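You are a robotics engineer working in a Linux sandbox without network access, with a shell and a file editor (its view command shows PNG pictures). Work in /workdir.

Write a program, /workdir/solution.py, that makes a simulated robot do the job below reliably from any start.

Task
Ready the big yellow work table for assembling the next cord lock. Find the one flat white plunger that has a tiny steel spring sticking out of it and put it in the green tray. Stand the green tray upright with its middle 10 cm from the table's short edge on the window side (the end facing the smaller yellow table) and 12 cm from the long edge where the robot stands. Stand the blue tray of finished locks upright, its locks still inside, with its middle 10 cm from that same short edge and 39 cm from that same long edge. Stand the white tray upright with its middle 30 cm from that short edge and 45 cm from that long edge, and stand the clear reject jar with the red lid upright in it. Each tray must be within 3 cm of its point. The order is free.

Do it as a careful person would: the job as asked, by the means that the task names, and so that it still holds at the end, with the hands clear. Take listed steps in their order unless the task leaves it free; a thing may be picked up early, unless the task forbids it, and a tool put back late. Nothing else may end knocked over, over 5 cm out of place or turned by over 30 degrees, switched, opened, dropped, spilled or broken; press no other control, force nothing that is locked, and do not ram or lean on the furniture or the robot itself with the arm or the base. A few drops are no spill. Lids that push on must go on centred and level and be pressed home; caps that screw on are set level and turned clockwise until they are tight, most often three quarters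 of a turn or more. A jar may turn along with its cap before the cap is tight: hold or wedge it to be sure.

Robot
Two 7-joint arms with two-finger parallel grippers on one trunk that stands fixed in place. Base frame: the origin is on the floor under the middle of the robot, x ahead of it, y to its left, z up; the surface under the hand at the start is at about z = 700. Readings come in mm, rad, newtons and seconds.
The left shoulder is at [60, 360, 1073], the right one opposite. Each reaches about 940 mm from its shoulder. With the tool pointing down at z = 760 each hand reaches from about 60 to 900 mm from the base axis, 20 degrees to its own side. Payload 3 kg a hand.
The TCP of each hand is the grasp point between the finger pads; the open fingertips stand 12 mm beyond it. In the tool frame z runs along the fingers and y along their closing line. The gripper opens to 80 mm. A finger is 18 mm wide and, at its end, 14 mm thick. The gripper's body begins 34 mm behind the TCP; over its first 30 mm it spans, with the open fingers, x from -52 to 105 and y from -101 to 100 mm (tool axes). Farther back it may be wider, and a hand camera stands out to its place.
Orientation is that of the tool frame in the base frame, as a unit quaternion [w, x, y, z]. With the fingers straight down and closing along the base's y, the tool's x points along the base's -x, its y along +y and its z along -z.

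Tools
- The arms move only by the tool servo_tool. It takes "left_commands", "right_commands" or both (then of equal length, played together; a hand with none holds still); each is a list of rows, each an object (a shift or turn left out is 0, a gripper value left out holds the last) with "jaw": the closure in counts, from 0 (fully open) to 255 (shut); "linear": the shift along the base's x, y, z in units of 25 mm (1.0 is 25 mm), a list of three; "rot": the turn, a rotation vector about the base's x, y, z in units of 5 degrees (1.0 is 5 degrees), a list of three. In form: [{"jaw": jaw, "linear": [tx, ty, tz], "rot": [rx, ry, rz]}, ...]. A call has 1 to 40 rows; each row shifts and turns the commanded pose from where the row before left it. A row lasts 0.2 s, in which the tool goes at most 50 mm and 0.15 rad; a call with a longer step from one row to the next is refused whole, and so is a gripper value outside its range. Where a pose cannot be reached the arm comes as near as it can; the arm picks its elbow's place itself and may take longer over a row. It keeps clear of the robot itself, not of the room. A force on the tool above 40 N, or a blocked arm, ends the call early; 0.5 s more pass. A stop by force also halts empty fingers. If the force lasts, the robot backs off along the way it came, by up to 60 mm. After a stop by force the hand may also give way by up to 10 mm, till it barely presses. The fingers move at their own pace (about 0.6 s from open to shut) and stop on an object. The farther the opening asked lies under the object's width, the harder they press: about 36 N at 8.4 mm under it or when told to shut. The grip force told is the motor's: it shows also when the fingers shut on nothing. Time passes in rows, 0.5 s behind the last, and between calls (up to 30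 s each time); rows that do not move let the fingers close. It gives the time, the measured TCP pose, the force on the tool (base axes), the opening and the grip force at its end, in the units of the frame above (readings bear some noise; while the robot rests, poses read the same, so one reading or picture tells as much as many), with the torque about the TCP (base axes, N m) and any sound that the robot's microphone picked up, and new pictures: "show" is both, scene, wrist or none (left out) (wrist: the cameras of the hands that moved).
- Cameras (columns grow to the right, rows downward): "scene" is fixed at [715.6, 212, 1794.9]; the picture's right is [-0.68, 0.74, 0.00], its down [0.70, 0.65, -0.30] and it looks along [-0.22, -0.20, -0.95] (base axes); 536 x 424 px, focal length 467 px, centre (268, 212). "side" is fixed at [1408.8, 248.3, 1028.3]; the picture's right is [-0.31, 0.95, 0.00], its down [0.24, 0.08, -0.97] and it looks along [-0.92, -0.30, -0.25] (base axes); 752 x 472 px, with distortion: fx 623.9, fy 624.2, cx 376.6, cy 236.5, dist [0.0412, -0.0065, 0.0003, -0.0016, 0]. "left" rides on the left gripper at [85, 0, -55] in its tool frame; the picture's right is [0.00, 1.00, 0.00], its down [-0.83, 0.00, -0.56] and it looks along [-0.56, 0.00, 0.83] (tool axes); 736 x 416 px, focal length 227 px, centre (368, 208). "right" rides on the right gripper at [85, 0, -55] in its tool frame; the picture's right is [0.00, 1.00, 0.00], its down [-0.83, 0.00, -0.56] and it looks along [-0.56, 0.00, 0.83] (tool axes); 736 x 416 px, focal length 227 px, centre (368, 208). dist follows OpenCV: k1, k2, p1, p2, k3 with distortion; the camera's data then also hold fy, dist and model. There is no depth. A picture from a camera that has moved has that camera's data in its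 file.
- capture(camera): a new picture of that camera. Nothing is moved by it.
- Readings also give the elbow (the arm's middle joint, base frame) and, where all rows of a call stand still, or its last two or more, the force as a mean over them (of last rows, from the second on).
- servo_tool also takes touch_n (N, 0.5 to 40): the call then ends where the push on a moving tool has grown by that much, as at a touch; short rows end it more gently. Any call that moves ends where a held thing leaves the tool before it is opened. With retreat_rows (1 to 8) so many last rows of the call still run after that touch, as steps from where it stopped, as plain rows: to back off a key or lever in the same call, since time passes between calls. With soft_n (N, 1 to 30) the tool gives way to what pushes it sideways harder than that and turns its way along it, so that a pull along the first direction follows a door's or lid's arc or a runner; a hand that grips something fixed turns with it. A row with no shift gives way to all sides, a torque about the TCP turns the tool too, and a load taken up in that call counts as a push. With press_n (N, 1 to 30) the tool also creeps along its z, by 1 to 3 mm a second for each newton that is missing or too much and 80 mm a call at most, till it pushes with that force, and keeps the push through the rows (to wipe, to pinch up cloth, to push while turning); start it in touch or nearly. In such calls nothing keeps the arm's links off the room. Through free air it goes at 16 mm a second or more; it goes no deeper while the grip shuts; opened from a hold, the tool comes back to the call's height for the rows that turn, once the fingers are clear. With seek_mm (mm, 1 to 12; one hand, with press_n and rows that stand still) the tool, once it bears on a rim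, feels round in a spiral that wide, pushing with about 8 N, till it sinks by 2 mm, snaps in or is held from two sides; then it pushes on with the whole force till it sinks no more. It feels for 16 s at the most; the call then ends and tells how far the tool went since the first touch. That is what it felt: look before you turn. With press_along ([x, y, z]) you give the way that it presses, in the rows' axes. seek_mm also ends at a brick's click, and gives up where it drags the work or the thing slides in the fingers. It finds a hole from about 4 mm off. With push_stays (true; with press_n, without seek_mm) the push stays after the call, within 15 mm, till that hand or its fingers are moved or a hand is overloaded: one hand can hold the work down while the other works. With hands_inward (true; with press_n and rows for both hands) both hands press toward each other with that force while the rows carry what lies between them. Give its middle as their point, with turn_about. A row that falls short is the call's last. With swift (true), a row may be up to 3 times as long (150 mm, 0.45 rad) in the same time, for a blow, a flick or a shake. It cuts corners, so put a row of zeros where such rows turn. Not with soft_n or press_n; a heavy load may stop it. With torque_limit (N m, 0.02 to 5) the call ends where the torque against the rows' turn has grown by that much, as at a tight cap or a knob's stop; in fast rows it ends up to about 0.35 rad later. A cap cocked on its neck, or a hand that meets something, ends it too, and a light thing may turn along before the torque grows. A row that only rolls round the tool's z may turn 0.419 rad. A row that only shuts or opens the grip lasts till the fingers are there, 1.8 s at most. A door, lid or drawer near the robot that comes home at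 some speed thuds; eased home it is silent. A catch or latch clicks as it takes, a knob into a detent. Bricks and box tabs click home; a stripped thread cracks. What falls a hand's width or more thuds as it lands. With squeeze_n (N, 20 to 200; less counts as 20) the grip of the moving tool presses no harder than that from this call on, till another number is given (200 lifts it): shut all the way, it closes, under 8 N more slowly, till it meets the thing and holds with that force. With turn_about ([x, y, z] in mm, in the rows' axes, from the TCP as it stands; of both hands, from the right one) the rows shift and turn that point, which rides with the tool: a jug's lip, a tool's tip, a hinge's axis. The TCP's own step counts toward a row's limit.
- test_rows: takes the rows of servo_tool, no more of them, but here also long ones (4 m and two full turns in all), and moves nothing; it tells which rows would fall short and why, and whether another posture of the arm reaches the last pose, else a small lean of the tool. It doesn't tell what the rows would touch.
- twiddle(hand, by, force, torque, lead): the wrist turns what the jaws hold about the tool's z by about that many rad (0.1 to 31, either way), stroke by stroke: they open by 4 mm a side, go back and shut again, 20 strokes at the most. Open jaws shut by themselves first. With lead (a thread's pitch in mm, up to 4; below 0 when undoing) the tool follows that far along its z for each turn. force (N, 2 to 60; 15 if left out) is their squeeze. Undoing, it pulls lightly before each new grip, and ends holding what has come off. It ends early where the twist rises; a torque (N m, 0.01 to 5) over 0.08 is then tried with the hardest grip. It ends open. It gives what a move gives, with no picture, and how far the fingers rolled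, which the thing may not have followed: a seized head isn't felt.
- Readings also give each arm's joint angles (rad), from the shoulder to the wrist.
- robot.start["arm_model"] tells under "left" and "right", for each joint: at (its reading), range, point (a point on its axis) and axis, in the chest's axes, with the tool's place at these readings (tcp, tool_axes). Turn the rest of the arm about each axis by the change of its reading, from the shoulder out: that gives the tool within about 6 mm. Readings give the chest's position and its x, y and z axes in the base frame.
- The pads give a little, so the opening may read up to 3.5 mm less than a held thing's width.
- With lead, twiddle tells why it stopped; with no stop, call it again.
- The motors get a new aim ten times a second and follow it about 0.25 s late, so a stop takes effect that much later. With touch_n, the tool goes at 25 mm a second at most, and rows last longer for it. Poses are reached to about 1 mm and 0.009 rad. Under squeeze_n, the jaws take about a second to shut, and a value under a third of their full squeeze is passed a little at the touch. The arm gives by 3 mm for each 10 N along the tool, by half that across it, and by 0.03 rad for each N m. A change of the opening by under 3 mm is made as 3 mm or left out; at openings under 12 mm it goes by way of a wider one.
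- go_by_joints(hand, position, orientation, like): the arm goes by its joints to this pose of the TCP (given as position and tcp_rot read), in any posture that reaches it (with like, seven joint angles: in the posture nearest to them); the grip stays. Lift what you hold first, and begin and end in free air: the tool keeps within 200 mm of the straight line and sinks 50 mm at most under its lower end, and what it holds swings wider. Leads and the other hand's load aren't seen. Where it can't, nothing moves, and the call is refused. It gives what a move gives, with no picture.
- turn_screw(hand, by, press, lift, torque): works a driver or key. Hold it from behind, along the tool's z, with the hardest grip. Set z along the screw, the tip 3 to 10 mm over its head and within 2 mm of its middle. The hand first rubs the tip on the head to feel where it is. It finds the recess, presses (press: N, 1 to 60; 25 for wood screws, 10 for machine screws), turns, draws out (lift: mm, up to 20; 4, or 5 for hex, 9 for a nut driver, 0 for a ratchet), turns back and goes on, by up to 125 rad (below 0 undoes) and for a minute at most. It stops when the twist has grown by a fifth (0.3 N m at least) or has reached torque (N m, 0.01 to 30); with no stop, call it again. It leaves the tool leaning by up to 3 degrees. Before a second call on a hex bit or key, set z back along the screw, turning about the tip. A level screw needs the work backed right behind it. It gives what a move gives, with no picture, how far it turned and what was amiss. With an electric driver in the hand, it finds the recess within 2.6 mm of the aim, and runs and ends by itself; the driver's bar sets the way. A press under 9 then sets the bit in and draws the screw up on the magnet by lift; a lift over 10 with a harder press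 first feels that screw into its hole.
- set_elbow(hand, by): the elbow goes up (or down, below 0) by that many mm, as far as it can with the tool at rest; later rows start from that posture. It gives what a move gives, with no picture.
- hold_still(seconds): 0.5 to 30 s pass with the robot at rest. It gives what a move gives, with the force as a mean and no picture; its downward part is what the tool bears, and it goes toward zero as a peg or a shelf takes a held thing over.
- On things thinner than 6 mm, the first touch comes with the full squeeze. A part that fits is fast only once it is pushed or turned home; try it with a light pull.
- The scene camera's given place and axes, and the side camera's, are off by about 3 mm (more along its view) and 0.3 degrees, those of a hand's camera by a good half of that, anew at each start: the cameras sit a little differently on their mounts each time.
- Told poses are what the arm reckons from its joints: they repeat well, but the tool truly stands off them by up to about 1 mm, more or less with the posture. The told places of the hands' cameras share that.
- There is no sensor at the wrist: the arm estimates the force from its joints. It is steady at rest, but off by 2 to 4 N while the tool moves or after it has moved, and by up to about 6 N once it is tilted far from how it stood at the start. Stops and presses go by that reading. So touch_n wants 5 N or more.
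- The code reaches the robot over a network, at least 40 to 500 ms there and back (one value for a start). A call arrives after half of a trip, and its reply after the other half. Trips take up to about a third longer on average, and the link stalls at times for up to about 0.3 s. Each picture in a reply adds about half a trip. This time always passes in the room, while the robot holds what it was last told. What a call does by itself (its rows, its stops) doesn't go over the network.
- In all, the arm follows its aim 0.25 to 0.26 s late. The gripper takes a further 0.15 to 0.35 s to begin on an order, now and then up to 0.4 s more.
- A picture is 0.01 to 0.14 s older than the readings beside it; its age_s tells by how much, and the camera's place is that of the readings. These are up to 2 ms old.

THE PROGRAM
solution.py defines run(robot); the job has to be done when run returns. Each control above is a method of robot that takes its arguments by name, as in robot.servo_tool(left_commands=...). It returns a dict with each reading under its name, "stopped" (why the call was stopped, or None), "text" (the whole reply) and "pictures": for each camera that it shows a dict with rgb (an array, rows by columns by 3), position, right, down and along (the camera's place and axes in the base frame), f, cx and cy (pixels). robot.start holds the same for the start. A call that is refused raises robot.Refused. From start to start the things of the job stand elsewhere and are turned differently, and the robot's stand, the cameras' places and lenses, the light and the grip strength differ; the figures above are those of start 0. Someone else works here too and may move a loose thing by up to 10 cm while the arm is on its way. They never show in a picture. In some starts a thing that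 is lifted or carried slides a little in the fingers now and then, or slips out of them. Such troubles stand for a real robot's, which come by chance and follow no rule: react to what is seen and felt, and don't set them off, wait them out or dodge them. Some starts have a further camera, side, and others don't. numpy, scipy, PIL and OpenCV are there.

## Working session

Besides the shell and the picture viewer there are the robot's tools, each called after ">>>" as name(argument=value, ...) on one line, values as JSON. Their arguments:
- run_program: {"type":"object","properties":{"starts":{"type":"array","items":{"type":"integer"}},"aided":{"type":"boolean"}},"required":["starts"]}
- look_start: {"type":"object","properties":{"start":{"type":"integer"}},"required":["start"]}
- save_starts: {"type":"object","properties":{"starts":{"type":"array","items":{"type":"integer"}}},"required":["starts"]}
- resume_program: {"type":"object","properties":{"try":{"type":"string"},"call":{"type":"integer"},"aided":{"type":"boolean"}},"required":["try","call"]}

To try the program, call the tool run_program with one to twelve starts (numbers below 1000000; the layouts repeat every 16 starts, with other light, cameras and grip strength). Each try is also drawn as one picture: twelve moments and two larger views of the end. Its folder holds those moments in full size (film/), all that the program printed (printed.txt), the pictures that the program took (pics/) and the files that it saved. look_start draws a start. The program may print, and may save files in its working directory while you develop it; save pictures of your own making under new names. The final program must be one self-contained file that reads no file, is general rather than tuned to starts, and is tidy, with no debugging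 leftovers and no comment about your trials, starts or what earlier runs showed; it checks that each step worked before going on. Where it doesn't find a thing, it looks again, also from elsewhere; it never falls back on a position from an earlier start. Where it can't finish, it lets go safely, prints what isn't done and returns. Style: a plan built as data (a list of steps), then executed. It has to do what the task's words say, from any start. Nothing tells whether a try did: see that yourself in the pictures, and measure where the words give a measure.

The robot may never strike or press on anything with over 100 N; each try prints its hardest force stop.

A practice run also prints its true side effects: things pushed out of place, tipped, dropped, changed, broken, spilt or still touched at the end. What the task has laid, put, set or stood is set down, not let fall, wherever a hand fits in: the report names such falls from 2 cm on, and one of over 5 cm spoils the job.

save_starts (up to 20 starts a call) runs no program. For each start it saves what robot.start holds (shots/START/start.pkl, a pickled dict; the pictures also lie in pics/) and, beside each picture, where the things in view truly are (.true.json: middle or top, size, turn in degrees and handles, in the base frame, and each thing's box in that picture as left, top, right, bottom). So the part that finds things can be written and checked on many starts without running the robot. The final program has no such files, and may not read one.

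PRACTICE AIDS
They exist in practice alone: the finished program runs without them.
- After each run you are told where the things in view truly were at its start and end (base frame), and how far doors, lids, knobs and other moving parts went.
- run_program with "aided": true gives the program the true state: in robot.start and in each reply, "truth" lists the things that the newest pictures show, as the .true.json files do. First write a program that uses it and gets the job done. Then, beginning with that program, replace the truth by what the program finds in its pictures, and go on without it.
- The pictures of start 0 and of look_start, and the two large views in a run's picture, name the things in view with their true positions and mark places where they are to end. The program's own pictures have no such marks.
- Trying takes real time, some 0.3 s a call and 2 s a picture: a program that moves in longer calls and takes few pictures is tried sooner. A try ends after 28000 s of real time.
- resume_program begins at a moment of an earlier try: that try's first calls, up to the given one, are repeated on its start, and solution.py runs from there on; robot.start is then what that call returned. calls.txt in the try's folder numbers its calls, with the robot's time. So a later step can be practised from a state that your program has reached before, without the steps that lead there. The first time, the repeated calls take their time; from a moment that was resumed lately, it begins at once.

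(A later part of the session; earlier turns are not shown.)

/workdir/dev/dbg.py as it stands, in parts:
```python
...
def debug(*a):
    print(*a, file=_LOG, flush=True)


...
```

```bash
    lid = SHAPES["jar"]
    for hand in HANDS:
        for pitch in (0, 12, -12, 22, -22):
            cos, sin = unit(abs(pitch))
            z = TABLE_Z + raised_by + lid.height - (28 - lid.corner * sin) / cos
            for yaw in range(0, 360, 15):
                yield Grasp(Hold(hand, (0, 0), z, (pitch, 0), 80.0), wrist_yaw(hand, place.xy, yaw), 30.0 * abs(pitch))


def plunger_grasps(place, view, table):
    """End to end, with the fingers where the view shows the least in their way."""
    patch = Grid.about((0, 0), 32, 0.5).xy
    points = at_height(place.xy + turned(patch, place.yaw), TABLE_Z + 3.5)
    others = (view.sample(view.colour["table"], points) < 0.5) & view.sees(points)
    others &= (table.inset(points[..., :2]) > 8) & (np.abs(patch[..., 0]) > 11.5)

    def crowding(option):
        opening, shift = option
        under = (np.abs(patch[..., 0]) < opening / 2 + 16) & (np.abs(patch[..., 1] - 1 - shift) < 11)
        return 0.25 * np.sum(others & under) + 3 * abs(shift) + 4 * (30 - opening)

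    opening, shift = min(((o, s) for o in (30, 27, 24) for s in (0, -2, 2, -4, 4)), key=crowding)
    for hand in HANDS:
        for side in (-1, 1):
            for pitch in (0, 10, -10, 20, -20, -30):
                cos, sin = unit(pitch)
                pinch = 12 * sin - np.sign(pitch) * (9 * cos - cos / max(abs(sin), 1 / 9))
                hold = Hold(hand, (side * (1 + shift) - pinch, 0), TABLE_Z + 12 * cos + 9 * abs(sin) + 1,
                            (pitch, 0), opening)
                yield Grasp(hold, wrist_yaw(hand, place.xy, place.yaw + 90 * side), 50.0 * abs(pitch))


class Router:
    """Finds low ways over the table for one held thing, in steps of place and of the hand's yaw."""

    STEP, TURN = 15.0, 15.0
    LOWEST, CLEARANCE = 12.0, 10.0
    DETOUR = 2500.0   # what stopping short of the goal is worth, in mm of free way

    def __init__(self, name, place, goal, table, heights, heights_at_goal, resting_cost):
        self.name, self.place, self.goal, self.table = name, place, goal, table
        self.heights, self.heights_at_goal = (cv2.dilate(h.astype(np.float32), disc(2))
                                              for h in (heights, heights_at_goal))
        low = np.array([150.0, -800.0])
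        self.grid = Grid(low + (goal.xy - low) % self.STEP, (1050, 800), self.STEP)
        self.yaws = wrap(goal.yaw, self.TURN) + np.arange(-300, 301, self.TURN)
        self.resting_cost = resting_cost(self.grid.xy)
        self.fields = {}

    def routes(self, grasps):
        """Routes for those grasps that fit, cheapest first; dear grasps are worked out only when needed."""
        found = []
        for grasp in sorted(filter(self._fits, grasps), key=lambda grasp: grasp.cost):
            while found and found[0].cost < 2 * grasp.cost:
                yield found.pop(0)
            route = self._route(grasp)
            if route:
                found = sorted(found + [route], key=lambda route: route.cost)
        yield from found

    def _fits(self, grasp):
        pose = hand_poses(grasp.hold, self.place.xy, grasp.yaw)
        points = hand_points(grasp.hold, fingers=self.name != "plunger")
        return (reach_margin(grasp.hold.hand, np.array([pose, along_tool(pose, -HOVER[self.name])])).min() > 0
                and points[:, 2].min() > 0 and lift_needed(self.heights, points, self.place.xy, grasp.yaw) < -2)

    def _load(self, grasp):
        """The underside of hand and thing together."""
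        patch = Grid.about((0, 0), 90, 10.0).xy.reshape(-1, 2)
        own = Place(np.zeros(2), self.place.yaw - grasp.yaw, 0)
        return np.vstack([at_height(patch[footprint(self.name, own, patch) < 6], 0.0), hand_points(grasp.hold)])

    def _field(self, grasp):
        """For every node, the cost of the best way on to a resting place and the next node on it."""
        hold, load, grid, goal = grasp.hold, self._load(grasp), self.grid, self.goal
        shape = self.yaws.shape + grid.shape
        toll, finish = np.full(shape, np.inf), np.full(shape, np.inf)
        inset = self.table.inset(grid.xy)
        off_goal = np.linalg.norm(grid.xy - goal.xy, axis=-1)
        overhang = np.maximum(25 + 0.4 * SHAPES[self.name].length * (self.name != "plunger") - inset, 0) \
            if self.name in SHAPES else np.maximum(35 - inset, 0)
        for k, yaw in enumerate(self.yaws):
            margin = np.minimum(*(reach_margin(hold.hand, hand_poses(hold, grid.xy, yaw, lift)) for lift in (0, 50)))
            open_ = (margin > 0) & (inset > 0)
            if not open_.any():
                continue
            lift = np.full(grid.shape, -50.0)
            lift[open_] = lift_needed(self.heights, load, grid.xy[open_], yaw)
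            above = np.maximum(lift + self.CLEARANCE - self.LOWEST, 0)
            strain = np.maximum(25 - margin, 0)
            cost = 1 + (above / 10) ** 2 + ndimage.gaussian_filter(above, 1.0) / 6 + strain / 10 + overhang / 6
            toll[k][open_] = cost[open_]

            askew = 6 * abs(wrap(yaw - goal.yaw, goal.period)) + 10 * strain
            roomy = open_ & ndimage.binary_erosion(lift < -2) & (overhang == 0)
            finish[k][roomy] = (self.DETOUR + self.resting_cost + askew)[roomy]
            there = open_ & (off_goal <= goal.slack)
            there[there] = lift_needed(self.heights_at_goal, load, grid.xy[there], yaw) < -2
            finish[k][there] = (1 + 40 * off_goal + askew)[there]

        nodes = np.arange(toll.size).reshape(shape)
        ends = np.isfinite(finish)
        links = [(nodes[ends], np.full(ends.sum(), toll.size), finish[ends])]
        for move in ((1, 0, 0), (0, 1, 0), (0, 0, 1), (0, 1, 1), (0, 1, -1)):
            here = tuple(slice(max(-m, 0), n - max(m, 0)) for m, n in zip(move, shape))
            there = tuple(slice(max(m, 0), n - max(-m, 0)) for m, n in zip(move, shape))
            cost = (toll[here] + toll[there]) / 2 * self.STEP * np.linalg.norm(move)
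            links.append(tuple(part[np.isfinite(cost)] for part in (nodes[here], nodes[there], cost)))
        first, second, cost = map(np.concatenate, zip(*links))
        graph = coo_matrix((cost, (first, second)), shape=(toll.size + 1,) * 2).tocsr()
        remaining, onward = dijkstra(graph, directed=False, indices=toll.size, return_predecessors=True)
        return remaining[:-1].reshape(shape), onward

    def _route(self, grasp):
        hold = grasp.hold
        if hold not in self.fields:
            self.fields[hold] = self._field(grasp)
        remaining, onward = self.fields[hold]
        start = np.array([(grasp.yaw - self.yaws[0]) / self.TURN, *((self.place.xy - self.grid.low) / self.STEP)])
        around = np.clip(np.floor(start).astype(int) + np.argwhere(np.ones((2, 2, 2))), 0, np.array(remaining.shape) - 1)
        node = min(np.ravel_multi_index(around.T, remaining.shape), key=remaining.take)
        cost = remaining.take(node)
        if not np.isfinite(cost):
            return None
        path = [start]
        while node != remaining.size:
            path.append(np.unravel_index(node, remaining.shape))
            node = onward[node]
        path = np.array(path, float)
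        for _ in range(3):
            path[1:-1] = (path[:-2] + 2 * path[1:-1] + path[2:]) / 4
        yaws, places = self.yaws[0] + path[:, 0] * self.TURN, self.grid.low + path[:, 1:] * self.STEP

        load = self._load(grasp)
        lifts = np.array([lift_needed(self.heights, load, xy, yaw) for xy, yaw in zip(places, yaws)]) + self.CLEARANCE
        lifts = ndimage.maximum_filter1d(np.maximum(lifts, self.LOWEST), 3)
        steps = np.arange(len(lifts))
        lifts = np.max(lifts - 12.0 * np.abs(steps[:, None] - steps), axis=1)
        poses = np.array([hand_poses(hold, *state) for state in zip(places, yaws, lifts)])
        strain = max(25 - reach_margin(hold.hand, hand_poses(hold, self.place.xy, grasp.yaw)), 0)
        twist = abs(grasp.yaw - arm_bearing(hold.hand, self.place.xy))
        arrives = np.linalg.norm(places[-1] - self.goal.xy) <= self.goal.slack + 1e-6
        return Route(grasp, poses, arrives, cost + grasp.cost + 10 * strain + 0.5 * twist)


E
python3 - <<'E'
s=open('/workdir/dev/s4_plan.py').read()
s=s.replace('''        overhang = np.maximum(25 + 0.4 * SHAPES[self.name].length * (self.name != "plunger") - inset, 0) \\
            if self.name in SHAPES else np.maximum(35 - inset, 0)
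''','''        overhang = np.maximum(EDGE_ROOM[self.name] - inset, 0)
''')
s=s.replace('''# A hold says how''','''# How far back the hand stops for a last look, and how far a thing's middle keeps from the table's edge.
HOVER = {"plunger": 55.0, "jar": 85.0, "green tray": 75.0, "blue tray": 75.0, "white tray": 75.0}
EDGE_ROOM = {"plunger": 35.0, "jar": 55.0, "green tray": 80.0, "blue tray": 85.0, "white tray": 75.0}

# A hold says how''')
open('/workdir/dev/s4_plan.py','w').write(s)
E
cat > s5_job.py <<'E'
# ---------------------------------------------------------------------------- moving

class Arms:
    """Moves the hands through poses and keeps the newest readings."""

    def __init__(self, robot):
        self.robot = robot
        self.reading = dict(robot.start)

    def pose(self, hand):
        position, axes = tool_pose(self.reading, hand)
        angle = np.degrees(np.arccos(np.clip(-axes[2, 2], -1, 1)))
        pose = np.array([*position, 0.0, *(angle * unit(bearing(axes[:, 2])))])
        heading = (tool_axes(pose).T @ axes)[:, 0]
        pose[3] = wrist_yaw(hand, position, -bearing(heading))
        return pose

    def width(self, hand):
        return self.reading[hand + "_width"]

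    def picture(self, camera):
        self.reading.update(self.robot.capture(camera=camera))
        return View(camera, self.reading["pictures"][camera], self.reading)

    def _rows(self, hand, poses, pace, turn_pace):
        chain = [self.pose(hand)]
        for pose in poses:
            change = pose - chain[-1]
            turn = abs(change[3]) + np.linalg.norm(change[4:])
            count = int(np.ceil(max(np.linalg.norm(change[:3]) / pace, turn / turn_pace, 1)))
            chain.extend(np.linspace(chain[-1], pose, count + 1)[1:])
        chain = np.array(chain)
        attitude = Rotation.from_matrix(tool_axes(chain))
        turns = np.degrees((attitude[1:] * attitude[:-1].inv()).as_rotvec())
        return [{"linear": (shift / 25).tolist(), "rot": (turn / 5).tolist()}
                for shift, turn in zip(np.diff(chain[:, :3], axis=0), turns)]

    def _send(self, hand, rows, **options):
        self.reading.update(self.robot.servo_tool(**{hand + "_commands": rows}, **options))
        return self.reading["stopped"]

    def can_follow(self, hand, poses):
        rows = self._rows(hand, poses, 2000.0, 170.0)
        reply = self.robot.test_rows(**{hand + "_commands": rows})
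        debug("test", reply["text"][:200])
        return hand + " hand would fall short" not in reply

    def follow(self, hand, poses, pace=45.0, turn_pace=8.0, opening=None):
        """Go through the poses in mm and degrees a row; trouble if the hand does not arrive."""
        rows = self._rows(hand, poses, pace, turn_pace)
        if opening is not None:
            rows[-1]["jaw"] = jaw_counts(opening)
        for first in range(0, len(rows), 40):
            if self._send(hand, rows[first:first + 40]):
                raise Trouble(f"the {hand} hand was {self.reading['stopped']}")
        if np.linalg.norm(self.pose(hand)[:3] - poses[-1][:3]) > 8:
            raise Trouble(f"the {hand} hand fell short of its aim")

    def travel(self, hand, pose, opening=None):
        """Bring an empty hand to a pose by way of free air, with the other one out of its way."""
        for other in HANDS:
            if other != hand:
                self.park(other)
        self.follow(hand, swing(hand, self.pose(hand), pose), opening=opening)

    def park(self, hand):
        if np.abs(self.pose(hand) - PARKED[hand]).max() > 10:
            self.follow(hand, swing(hand, self.pose(hand), PARKED[hand]), opening=80.0)

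    def jaws(self, hand, opening):
        self._send(hand, [{"jaw": jaw_counts(opening)}])
        return self.width(hand)

    def feel(self, hand, pose, pace=4.0, force=6.0):
        """Go gently toward a pose till the hand touches something; tells how far it stayed away."""
        self._send(hand, self._rows(hand, [pose], pace, 2.0)[:40], touch_n=force)
        return float(np.linalg.norm(self.pose(hand)[:3] - pose[:3]))

    def feel_surely(self, hand, pose, early):
        """As feel, but a touch more than `early` before the pose has to be felt twice."""
        short = self.feel(hand, pose)
        return self.feel(hand, pose, 2.0, 7.0) if short > early else short


def jaw_counts(opening):
    return int(round(255 * (1 - opening / 80)))


# ---------------------------------------------------------------------------- doing the job

HELD_WIDTH = {"plunger": (9.0, 21.0), "jar": (48.0, 68.0),
              "green tray": (0.9, 12.0), "blue tray": (0.9, 12.0), "white tray": (0.9, 12.0)}
CLOSE_ENOUGH = 12.0    # for a tray to count as standing at its point
SPRING_SCORE = 0.17    # from here on a plunger counts as having a spring


class Job:
    """What is known of the table, and the steps that change it."""

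    def __init__(self, robot):
        self.arms = Arms(robot)
        self.table = None
        self.places = {}
        self.clutter = None
        self.fresh = False
        self.plunger_hint = None
        self.plunger_view = None
        self.plunger_in_tray = False
        self.locks_area = None

    # ------------------------------------------------------------------ looking

    def survey(self):
        """With the hands parked, find the table, the trays, the jar and all else that stands about."""
        if self.fresh:
            return
        for hand in sorted(HANDS, key=lambda hand: self.arms.pose(hand)[2]):
            self.arms.park(hand)
        views = [self.arms.picture(camera) for camera in ("scene",) + HANDS]
        for other_side in ("left", "right", None):
            found = self._recognise(views)
            if len(found) == len(SHAPES) or other_side is None:
                break
            self.arms.travel(other_side, OVER_TABLE[other_side])
            views.append(self.arms.picture(other_side))
        if self.table is None:
            raise Trouble("the table's edges are not to be seen")
        for name in SHAPES:
            known = self.places.pop(name, None)
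            if name in found:
                same = known and np.linalg.norm(known.xy - found[name].xy) < 12
                self.places[name] = known._replace(yaw=found[name].yaw) if same else found[name]
                for view in views:
                    view.hide(body_points(name, found[name], 9.0))
        self.clutter = clutter_heights(views, self.table)
        self.fresh = True
        debug("survey", {k: (np.round(p.xy).tolist(), round(p.yaw)) for k, p in self.places.items()})

    def _recognise(self, views):
        if self.table is None:
            try:
                self.table = Table(views)
            except Trouble:
                return {}
        grid = Grid((150, -800), (1150, 800), 3.0)
        places = {name: find(name, views, grid, self.table.inset(grid.xy) > 0) for name in SHAPES}
        return {name: place for name, place in places.items() if place}

    def place_of(self, name):
        if name not in self.places:
            raise Trouble(f"the {name} is not to be seen")
        return self.places[name]

    def look_at(self, xy, height):
        """A hand camera's view of a point of the table, or None if no hand gets there."""
        for hand, pose in itertools.islice(looking_poses(xy, height), 4):
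            if self.arms.can_follow(hand, swing(hand, self.arms.pose(hand), pose)):
                self.arms.travel(hand, pose, 80.0)
                return self.arms.picture(hand)
        return None

    def refind(self, name, view):
        """Measure a tray's or the jar's place anew in a close view; tells how far off it was."""
        known = self.place_of(name)
        grid = Grid.about(known.xy, 230, 2.0)
        place = view and find(name, [view], grid, np.linalg.norm(grid.xy - known.xy, axis=-1) < 130, self.standing_height(name))
        if not place:
            raise Trouble(f"the {name} is not where it was seen")
        if name == "jar":
            place = place._replace(yaw=known.yaw)
        place = place._replace(yaw=known.yaw + wrap(place.yaw - known.yaw, 180))
        self.places[name] = place
        debug("refind", name, np.round(place.xy, 1), round(place.yaw, 1), round(place.score, 2))
        return np.linalg.norm(place.xy - known.xy) + abs(place.yaw - known.yaw)

    def inspect(self, name):
        """Look into a tray from above, and note what it holds."""
        view = self.look_at(self.place_of(name).xy, 250.0)
        if view and name == "white tray" and "jar" in self.places:
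            if self.jar_in_tray(40.0):
                self.refind("jar", view)
            view.hide(body_points("jar", self.places["jar"], 3.0))
        self.refind(name, view)
        area = white_area(view, name, self.places[name])
        debug("area", name, area)
        if name == "green tray":
            self.plunger_in_tray = area > 60
        elif name == "blue tray":
            self.locks_area = (self.locks_area[0] if self.locks_area else area, area)

    def spring_plunger_in(self, view):
        found = spring_plungers(view, self.table)
        debug("plungers", [(np.round(p.xy, 1).tolist(), round(p.yaw), round(p.score, 2)) for p in found[:2]])
        return found[0] if found and found[0].score > SPRING_SCORE else None

    def search_plunger(self):
        """Look closely at all small things on the table, the likeliest first, till one has a spring."""
        hint = self.goal_point("green tray") if self.plunger_hint is None else self.plunger_hint
        small = self.clutter == HEIGHT_OF["small parts"]
        spots = MAP.xy[small & ~ndimage.binary_erosion(small, iterations=4)]
        if self.plunger_hint is not None:
            spots = np.vstack([hint, spots])
        bare = MAP.xy[::6, ::6].reshape(-1, 2)
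        bare = bare[(self.table.inset(bare) > 0) & (np.linalg.norm(bare - hint, axis=1) < 350)]
        for height, unseen in ((180.0, spots), (150.0, bare)):
            for _ in range(8):
                if not len(unseen):
                    break
                spot = unseen[np.argmin(np.linalg.norm(unseen - hint, axis=1))]
                view = self.look_at(spot, height)
                place = view and self.spring_plunger_in(view)
                if place:
                    self.places["plunger"], self.plunger_view, self.plunger_hint = place, view, place.xy
                    return
                seen = np.linalg.norm(unseen - spot, axis=1) < 25
                if view:
                    around = at_height(unseen[:, None] + 18 * unit(np.arange(0, 360, 90)).T, TABLE_Z)
                    steep = np.linalg.norm(unseen - view.position[:2], axis=1) < 0.8 * height
                    seen |= view.sees(around).all(1) & steep
                unseen = unseen[~seen]
        raise Trouble("no plunger with a spring is to be seen")

    # ------------------------------------------------------------------ reckoning

    def goal_point(self, name):
        return next(self.table.point(*aim) for action, thing, aim in PLAN if (action, thing) == ("stand at", name))

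    def jar_in_tray(self, room=-18.0):
        """Whether the jar's middle lies inside the white tray's outline, grown by `room`."""
        return ("jar" in self.places and "white tray" in self.places
                and footprint("white tray", self.places["white tray"], self.places["jar"].xy) < room)

    def standing_height(self, name):
        return TRAY_FLOOR if name == "jar" and self.jar_in_tray() else 0.0

    def heights(self, *without):
        heights = self.clutter.copy()
        for name, place in self.places.items():
            distance = footprint(name, place, MAP.xy)
            if name not in SHAPES:
                heights[(distance < 8) & (heights <= HEIGHT_OF["small parts"])] = 0
            if name not in without:
                top = SHAPES[name].height if name in SHAPES else HEIGHT_OF["small parts"]
                heights[distance < 2] = np.maximum(heights[distance < 2], top)
        return heights

    def grasps(self, name):
        place = self.place_of(name)
        if name == "plunger":
            return plunger_grasps(place, self.plunger_view, self.table)
        return jar_grasps(place, self.standing_height(name)) if name == "jar" else tray_grasps(name, place)

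    def choose_route(self, name, goal, resting_cost):
        """The cheapest route that the arm itself confirms, from the approach to the setting down."""
        place = self.place_of(name)
        router = Router(name, place, goal, self.table, self.heights(name), self.heights(name, goal.into), resting_cost)
        for route in itertools.islice(router.routes(self.grasps(name)), 8):
            hold = route.grasp.hold
            grip = hand_poses(hold, place.xy, route.grasp.yaw)
            way = [*swing(hold.hand, self.arms.pose(hold.hand), along_tool(grip, -HOVER[name])), grip,
                   *route.poses[::len(route.poses) // 20 + 1], route.poses[-1],
                   raised(route.poses[-1], hold.z - route.poses[-1][2])]
            debug("route", name, hold, round(route.grasp.yaw), "cost", round(route.cost), "lift",
                  round(route.poses[:, 2].max() - hold.z), "to", np.round(route.poses[-1]), route.arrives)
            if self.arms.can_follow(hold.hand, way):
                return route
        raise Trouble(f"no hand can take the {name} from where it is")

    # ------------------------------------------------------------------ handling

    def holds(self, hand, name):
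        low, high = HELD_WIDTH[name]
        return low < self.arms.width(hand) < high

    def approach(self, name, grasp):
        """Hover before the grasp and look once more; gives the hand's pose for it, None if the thing has moved."""
        hold, known = grasp.hold, self.places[name]
        self.arms.travel(hold.hand, along_tool(hand_poses(hold, known.xy, grasp.yaw), -HOVER[name]), hold.opening)
        view = self.arms.picture(hold.hand)
        if name == "plunger":
            found = spring_plungers(view, self.table)
            same = [place for place in found if np.linalg.norm(place.xy - known.xy) < 8 and place.score > 0.08]
            debug("hover plunger", [(np.round(p.xy, 1).tolist(), round(p.yaw), round(p.score, 2)) for p in found[:2]])
            if not same or abs(wrap(same[0].yaw - known.yaw)) > 10:
                raise Trouble("the plunger is not where it was seen")
            self.places[name] = same[0]._replace(yaw=known.yaw + wrap(same[0].yaw - known.yaw))
        elif self.refind(name, view) > 20:
            raise Trouble(f"the {name} has been moved")
        place = self.places[name]
        return hand_poses(hold, place.xy, grasp.yaw + place.yaw - known.yaw)

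    def grip(self, name, hand, pose):
        """Bring the open fingers round the thing, by touch, and shut them."""
        self.arms.follow(hand, [along_tool(pose, -HOVER[name])], 15.0)
        self.arms.follow(hand, [along_tool(pose, -50.0 if name == "jar" else -30.0)], 15.0)
        if name == "plunger":
            self.arms.follow(hand, [raised(pose, 12.0)], 8.0)
            short = self.arms.feel_surely(hand, raised(pose, -6.0), 7.3)
            debug("touch", short, self.arms.pose(hand))
            if short > 7.3:
                raise Trouble("a finger came down on something beside the plunger")
            self.arms.follow(hand, [raised(self.arms.pose(hand), 1.3)])
        elif self.arms.feel_surely(hand, pose, 3.0) > 3.0:
            raise Trouble(f"a finger came down on the {name} or on something beside it")
        self.arms.jaws(hand, 0.0)
        debug("shut", self.arms.width(hand))
        if not self.holds(hand, name):
            raise Trouble(f"the fingers shut to {self.arms.width(hand):.1f} mm, so they do not hold the {name}")

    def set_down(self, hand, pose):
        """Lower the held thing till it stands; tells whether that was as low as expected."""
        if self.arms.pose(hand)[2] > pose[2] + 25:
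            self.arms.follow(hand, [raised(pose, self.arms.pose(hand)[2] - pose[2])], 10.0)
        short = self.arms.feel_surely(hand, raised(pose, -5.0), 9.0)
        debug("set down", short, self.arms.width(hand))
        return short < 20.0

    def let_go(self, name, hold):
        """Open the fingers, unless they are empty, and draw them back along their own line."""
        if self.arms.width(hold.hand) > HELD_WIDTH[name][0]:
            self.arms.jaws(hold.hand, hold.opening)
        self.arms.follow(hold.hand, [along_tool(self.arms.pose(hold.hand), -45.0)], 12.0)

    def aim_into(self, name, hand, goal, pose):
        """Check from above that the receiving tray is still there, and centre the pose on it."""
        view = self.arms.picture(hand)
        if name == "jar":
            tcp = self.arms.pose(hand)
            view.hide(body_points(name, Place(tcp[:2], 0, 0), 4.0) + (tcp[2] - pose[2] + TRAY_FLOOR) * UP)
        known = self.places[goal.into]
        if self.refind(goal.into, view) > 20:
            raise Trouble(f"the {goal.into} has been moved")
        return pose + np.append(self.places[goal.into].xy - known.xy, np.zeros(4))

    def carry(self, name, goal, route):
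        """Pick a thing up, take it low along the route and set it down; in trouble, take it back."""
        hold, hand = route.grasp.hold, route.grasp.hold.hand
        self.fresh = False
        start = self.approach(name, route.grasp)
        correction = start - raised(route.poses[0], hold.z - route.poses[0][2])
        poses = route.poses + np.outer(np.clip(1 - np.arange(len(route.poses)) / 4, 0, 1), correction)
        end = raised(route.poses[-1], hold.z - route.poses[-1][2] - self.standing_height(name))
        try:
            self.grip(name, hand, start)
            try:
                self.arms.follow(hand, poses[:1], 8.0)
                self.arms.follow(hand, poses[1:], 18.0, 6.0)
                if not self.holds(hand, name):
                    raise Trouble(f"the {name} slipped out of the fingers")
                if goal.into and route.arrives:
                    end = self.aim_into(name, hand, goal, raised(end, TRAY_FLOOR))
                if not self.set_down(hand, end):
                    raise Trouble(f"the {name} came down on something")
            except Trouble:
                if self.holds(hand, name):
                    nearest = np.argmin(np.linalg.norm(poses[:, :4] - self.arms.pose(hand)[:4], axis=1))
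                    self.arms.follow(hand, poses[nearest::-1], 18.0, 6.0)
                    self.set_down(hand, start)
                raise
        finally:
            here = self.arms.pose(hand)
            self.places[name] = Place(here[:2] - turned(hold.offset, here[3]),
                                      self.places[name].yaw + here[3] - start[3], 0.0)
            if name == "plunger":
                self.plunger_hint = self.places.pop(name).xy
            self.let_go(name, hold)

    def move(self, name, goal):
        """Carry a thing to its goal or, if no hand can, to a free spot on the way there."""
        route = self.choose_route(name, goal, lambda xy: 4 * np.linalg.norm(xy - goal.xy, axis=-1))
        self.carry(name, goal, route)
        return route.arrives

    def set_aside(self, name, near):
        """Carry a thing to a free spot close to `near` that is out of every other tray's way."""
        points = [self.goal_point(thing) for action, thing, _ in PLAN if action == "stand at" and thing != name]

        def cost(xy):
            crowded = np.min([np.linalg.norm(xy - point, axis=-1) for point in points], axis=0) < 200
            return np.where(crowded, np.inf, 4 * np.linalg.norm(xy - near, axis=-1))

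        nowhere = Goal(near, -1.0, self.table.yaw, 90.0, None)
        self.carry(name, nowhere, self.choose_route(name, nowhere, cost))

    # ------------------------------------------------------------------ the steps

    def is_done(self, action, thing, aim):
        if action == "put in":
            return self.plunger_in_tray
        if action == "stand in":
            return self.jar_in_tray(-35.0)
        return thing in self.places and np.linalg.norm(self.places[thing].xy - self.table.point(*aim)) < CLOSE_ENOUGH

    def put_in(self, thing, tray):
        self.search_plunger()
        goal = Goal(self.place_of(tray).xy, 22.0, 0.0, 1.0, tray)
        route = self.choose_route(thing, goal, lambda xy: 4 * np.linalg.norm(xy - goal.xy, axis=-1))
        self.carry(thing, goal, route)
        if route.arrives:
            self.inspect(tray)

    def stand_at(self, tray, aim):
        goal = Goal(self.table.point(*aim), 0.1, self.table.yaw, 90.0, None)
        spot = Place(goal.xy, 0.0, 0.0)
        for name, place in self.places.items():
            if name != tray and name in SHAPES and footprint(name, place, spot.xy) < SHAPES[tray].length / 2 + 22:
                return self.set_aside(name, place.xy)
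        if tray == "blue tray" and self.locks_area is None:
            self.inspect(tray)
        if self.move(tray, goal):
            self.inspect(tray)

    def stand_in(self, thing, tray):
        place = self.place_of(tray)
        if self.move(thing, Goal(place.xy, 0.1, place.yaw, 180.0, tray)):
            self.inspect(tray)

    def work_through(self, plan):
        """Do the first step that is not done, till a fresh survey shows that all are."""
        actions = {"put in": self.put_in, "stand at": self.stand_at, "stand in": self.stand_in}
        tries_left = {step: 6 for step in plan}
        while True:
            self.survey()
            undone = [step for step in plan if not self.is_done(*step)]
            step = next((step for step in undone if tries_left[step]), None)
            if step is None:
                return undone
            tries_left[step] -= 1
            action, thing, aim = step
            try:
                actions[action](thing, aim)
            except Trouble as trouble:
                print(f"{thing}: {trouble}")
                self.fresh = False


def run(robot):
    job = Job(robot)
    undone = job.work_through(PLAN)
    for action, thing, aim in undone:
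        print(f"Not done: {thing}, {action} {aim}.")
    if not undone:
        print("The table is ready.")
E
sed -i 's/^from collections import namedtuple/import itertools\nfrom collections import namedtuple/' s1_head.py
cat > dbg.py <<'E'


_LOG = open("log.txt", "w")


def debug(*a):
    print(*a, file=_LOG, flush=True)


_print = print


def print(*a):
    _print(*a)
    debug("PRINT", *a)
E
cat > build.sh <<'E'
cd /workdir/dev
cat s1_head.py s2_view.py s3_plunger.py s4_plan.py s5_job.py > lib.py
cat lib.py dbg.py > ../solution.py
printf '\n\ndef debug(*a):\n    print("   ",*a)\n' >> lib.py
E
sh build.sh; cat > t6.py <<'E'
# offline planning test with a fake robot
from t1 import *
import lib,sys
class FakeArms(Arms):
    def __init__(s,a): s.a=a; s.reading=dict([d for d in a['D'] if d['tag']=='park'][0]['read'])
    def park(s,h): pass
    def picture(s,c): return V([d for d in s.a['D'] if d['tag']=='park' and d['cam']==c][0])
    def can_follow(s,h,p): return True
PL='cord lock plunger with a spring on it'
ims=[]
lib.debug=lambda *a: None
for n,a in A.items():
    if len(sys.argv)>1 and str(n) not in sys.argv[1:]: continue
    class R: start={}
    j=Job(R); j.arms=FakeArms(a); j.survey(); t0=time.time()
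    v=V([d for d in a['D'] if d['tag']=='p200'][0]); j.places['plunger']=j.spring_plunger_in(v); j.plunger_view=v
    H=j.heights(); im=cv2.applyColorMap(np.clip(H*2.4,0,255).astype(np.uint8),cv2.COLORMAP_HOT); im[j.table.inset(MAP.xy)<0]=(60,40,40)
    im=cv2.resize(im,None,fx=2,fy=2,interpolation=cv2.INTER_NEAREST); out=f'{n}'
    for (action,thing,aim),col in zip(PLAN,[(255,0,255),(0,255,0),(255,128,0),(255,255,255),(0,255,255)]):
        for rep in range(3):
            if action=='stand at': goal=Goal(j.table.point(*aim),0.1,j.table.yaw,90.,None)
            elif action=='put in': goal=Goal(j.places[aim].xy,22.,0,1.,aim)
            else: goal=Goal(j.places[aim].xy,.1,j.places[aim].yaw,180.,aim)
            try: r=j.choose_route(thing,goal,lambda xy:4*np.linalg.norm(xy-goal.xy,axis=-1))
            except Trouble as e: out+=f' | {thing[0]} NONE'; break
            h=r.grasp.hold; P=np.array([p[:2]-turned(h.offset,p[3]) for p in r.poses])
            cv2.polylines(im,[np.rint((P-MAP.low)/2.5)[:,::-1].astype(np.int32)],False,col,1)
            out+=f' | {thing[0]} {h.hand[0]} p{h.lean[0]} c{r.cost:.0f} L{r.poses[:,2].max()-h.z:.0f}'+('' if r.arrives else ' RELAY')
            j.places[thing]=Place(P[-1],j.places[thing].yaw+r.poses[-1][3]-r.grasp.yaw,0)
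            if r.arrives: break
        if thing=='plunger':
            j.clutter=j.heights(*j.places) ; j.clutter[np.linalg.norm(MAP.xy-a['truth'][PL]['centre'][:2],axis=-1)<20]=0; j.places.pop('plunger')
    print(out,f'{time.time()-t0:.0f}s',flush=True); ims.append(im[150:530,200:660] if n!=104 else im[150:530,200:660])
while len(ims)%4: ims.append(ims[0]*0)
cv2.imwrite('v.png',cv2.resize(np.vstack([np.hstack(ims[i:i+4]) for i in range(0,len(ims),4)]),None,fx=.85,fy=.85,interpolation=cv2.INTER_AREA))
E
python3 t6.py
```

```text
96 | p l p-20 c2938 L45 | g l p0 c426 L12 | b l p0 c584 L12 | w r p15 c846 L12 | j r p0 c1825 L40 21s
97 | p l p0 c1960 L45 | g r p0 c390 L12 | b l p0 c597 L35 | w r p0 c271 L12 | j r p0 c1580 L40 20s
98 | p l p10 c2563 L45 | g r p0 c404 L12 | b l p0 c651 L12 | w l p0 c321 L12 | j r p0 c1818 L40 17s
99 | p l p0 c1822 L45 | g l p0 c322 L12 | b r p15 c4070 L35 | w r p15 c3920 L35 | j r p12 c1783 L40 21s
100 | p r p0 c2500 L45 | g r p0 c411 L12 | b r p0 c748 L35 | w r p0 c350 L12 | j r p0 c1533 L40 20s
101 | p l p0 c2122 L45 | g r p0 c465 L12 | b r p0 c3972 L40 | w r p0 c421 L12 | j r p0 c1458 L40 36s
102 | p r p0 c2160 L45 | g l p0 c703 L12 | b r p0 c1281 L12 | w r p0 c772 L12 | j l p0 c1603 L40 27s
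103 | p NONE | g l p0 c497 L12 | b r p0 c4044 L40 | w r p0 c195 L12 | j r p0 c1571 L40 22s
104 | p NONE | g r p0 c394 L12 | b r p0 c705 L12 | w r p0 c247 L12 | j l p0 c1645 L40 26s
105 | p l p10 c2458 L45 | g l p0 c321 L12 | b r p0 c4220 L40 | w r p0 c518 L12 | j r p0 c1422 L40 32s
106 | p l p0 c2297 L45 | g r p0 c596 L12 | b r p0 c783 L35 | w r p0 c593 L12 | j r p0 c1664 L40 23s
107 | p l p10 c2803 L45 | g l p0 c485 L12 | b l p0 c501 L14 | w r p0 c473 L12 | j r p12 c2022 L40 20s
108 | p l p0 c2064 L45 | g l p0 c813 L35 | b r p0 c4347 L40 | w l p0 c202 L12 | j r p0 c1415 L40 42s
109 | p NONE | g l p0 c352 L12 | b l p0 c2808 L40 | w l p0 c112 L12 | j r p0 c1675 L40 23s
110 | p l p10 c2707 L45 | g l p0 c526 L12 | b l p0 c2618 L35 | w l p0 c204 L12 | j r p0 c1559 L40 29s
111 | p l p-20 c2831 L45 | g l p0 c501 L12 | b r p0 c1144 L12 | w r p15 c1079 L12 | j r p0 c1527 L40 30s
```

View /workdir/dev/v.png

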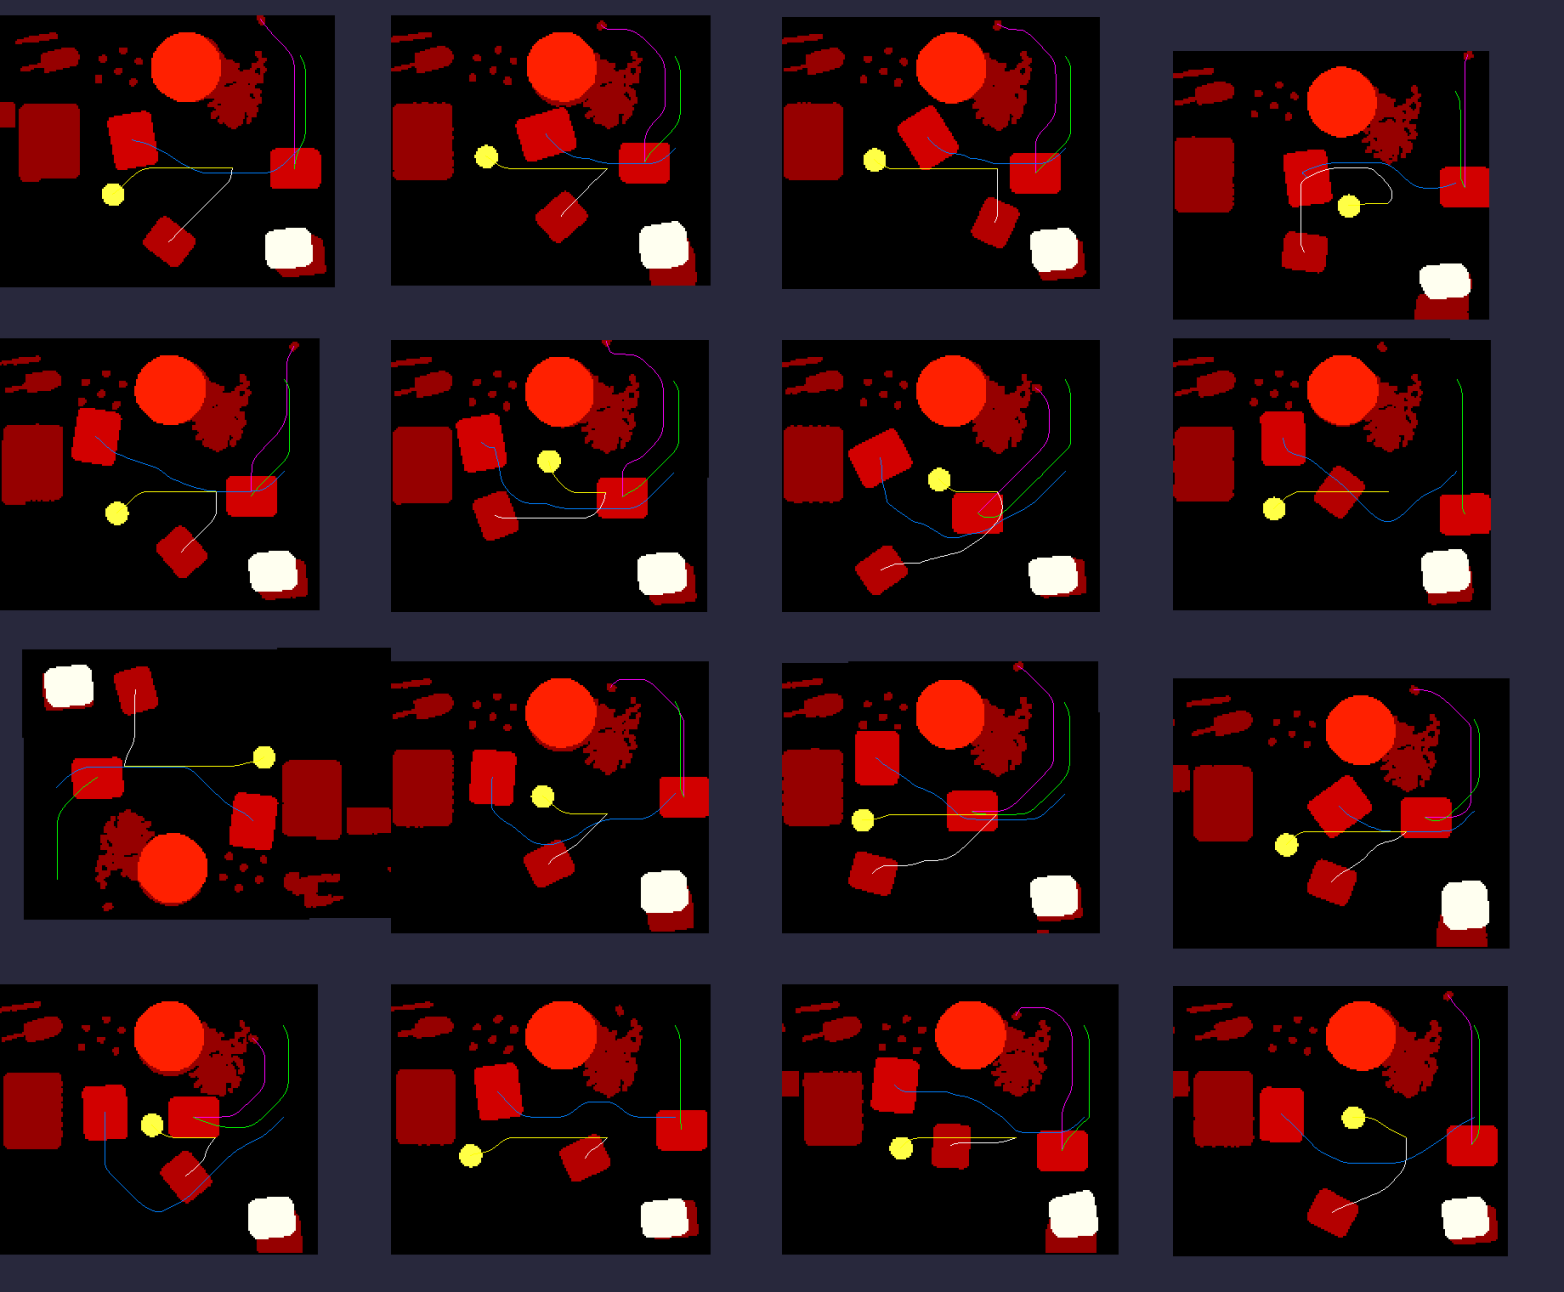

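```bash
cd /workdir && wc -l dev/*.py && cat dev/build.sh dev/dbg.py
```

```text
    40 dev/base.py
     6 dev/data.py
    15 dev/dbg.py
    28 dev/e1.py
    42 dev/e2.py
    39 dev/e3.py
  1167 dev/lib.py
    13 dev/list.py
    12 dev/mont.py
   133 dev/s1_head.py
   221 dev/s2_view.py
    59 dev/s3_plunger.py
   307 dev/s4_plan.py
   443 dev/s5_job.py
    22 dev/t1.py
    24 dev/t2.py
    12 dev/t3.py
    17 dev/t4.py
    11 dev/t5.py
    35 dev/t6.py
  2646 total
cd /workdir/dev
cat s1_head.py s2_view.py s3_plunger.py s4_plan.py s5_job.py > lib.py
cat lib.py dbg.py > ../solution.py
printf '\n\ndef debug(*a):\n    print("   ",*a)\n' >> lib.py


_LOG = open("log.txt", "w")


def debug(*a):
    print(*a, file=_LOG, flush=True)


_print = print


def print(*a):
    _print(*a)
    debug("PRINT", *a)
```

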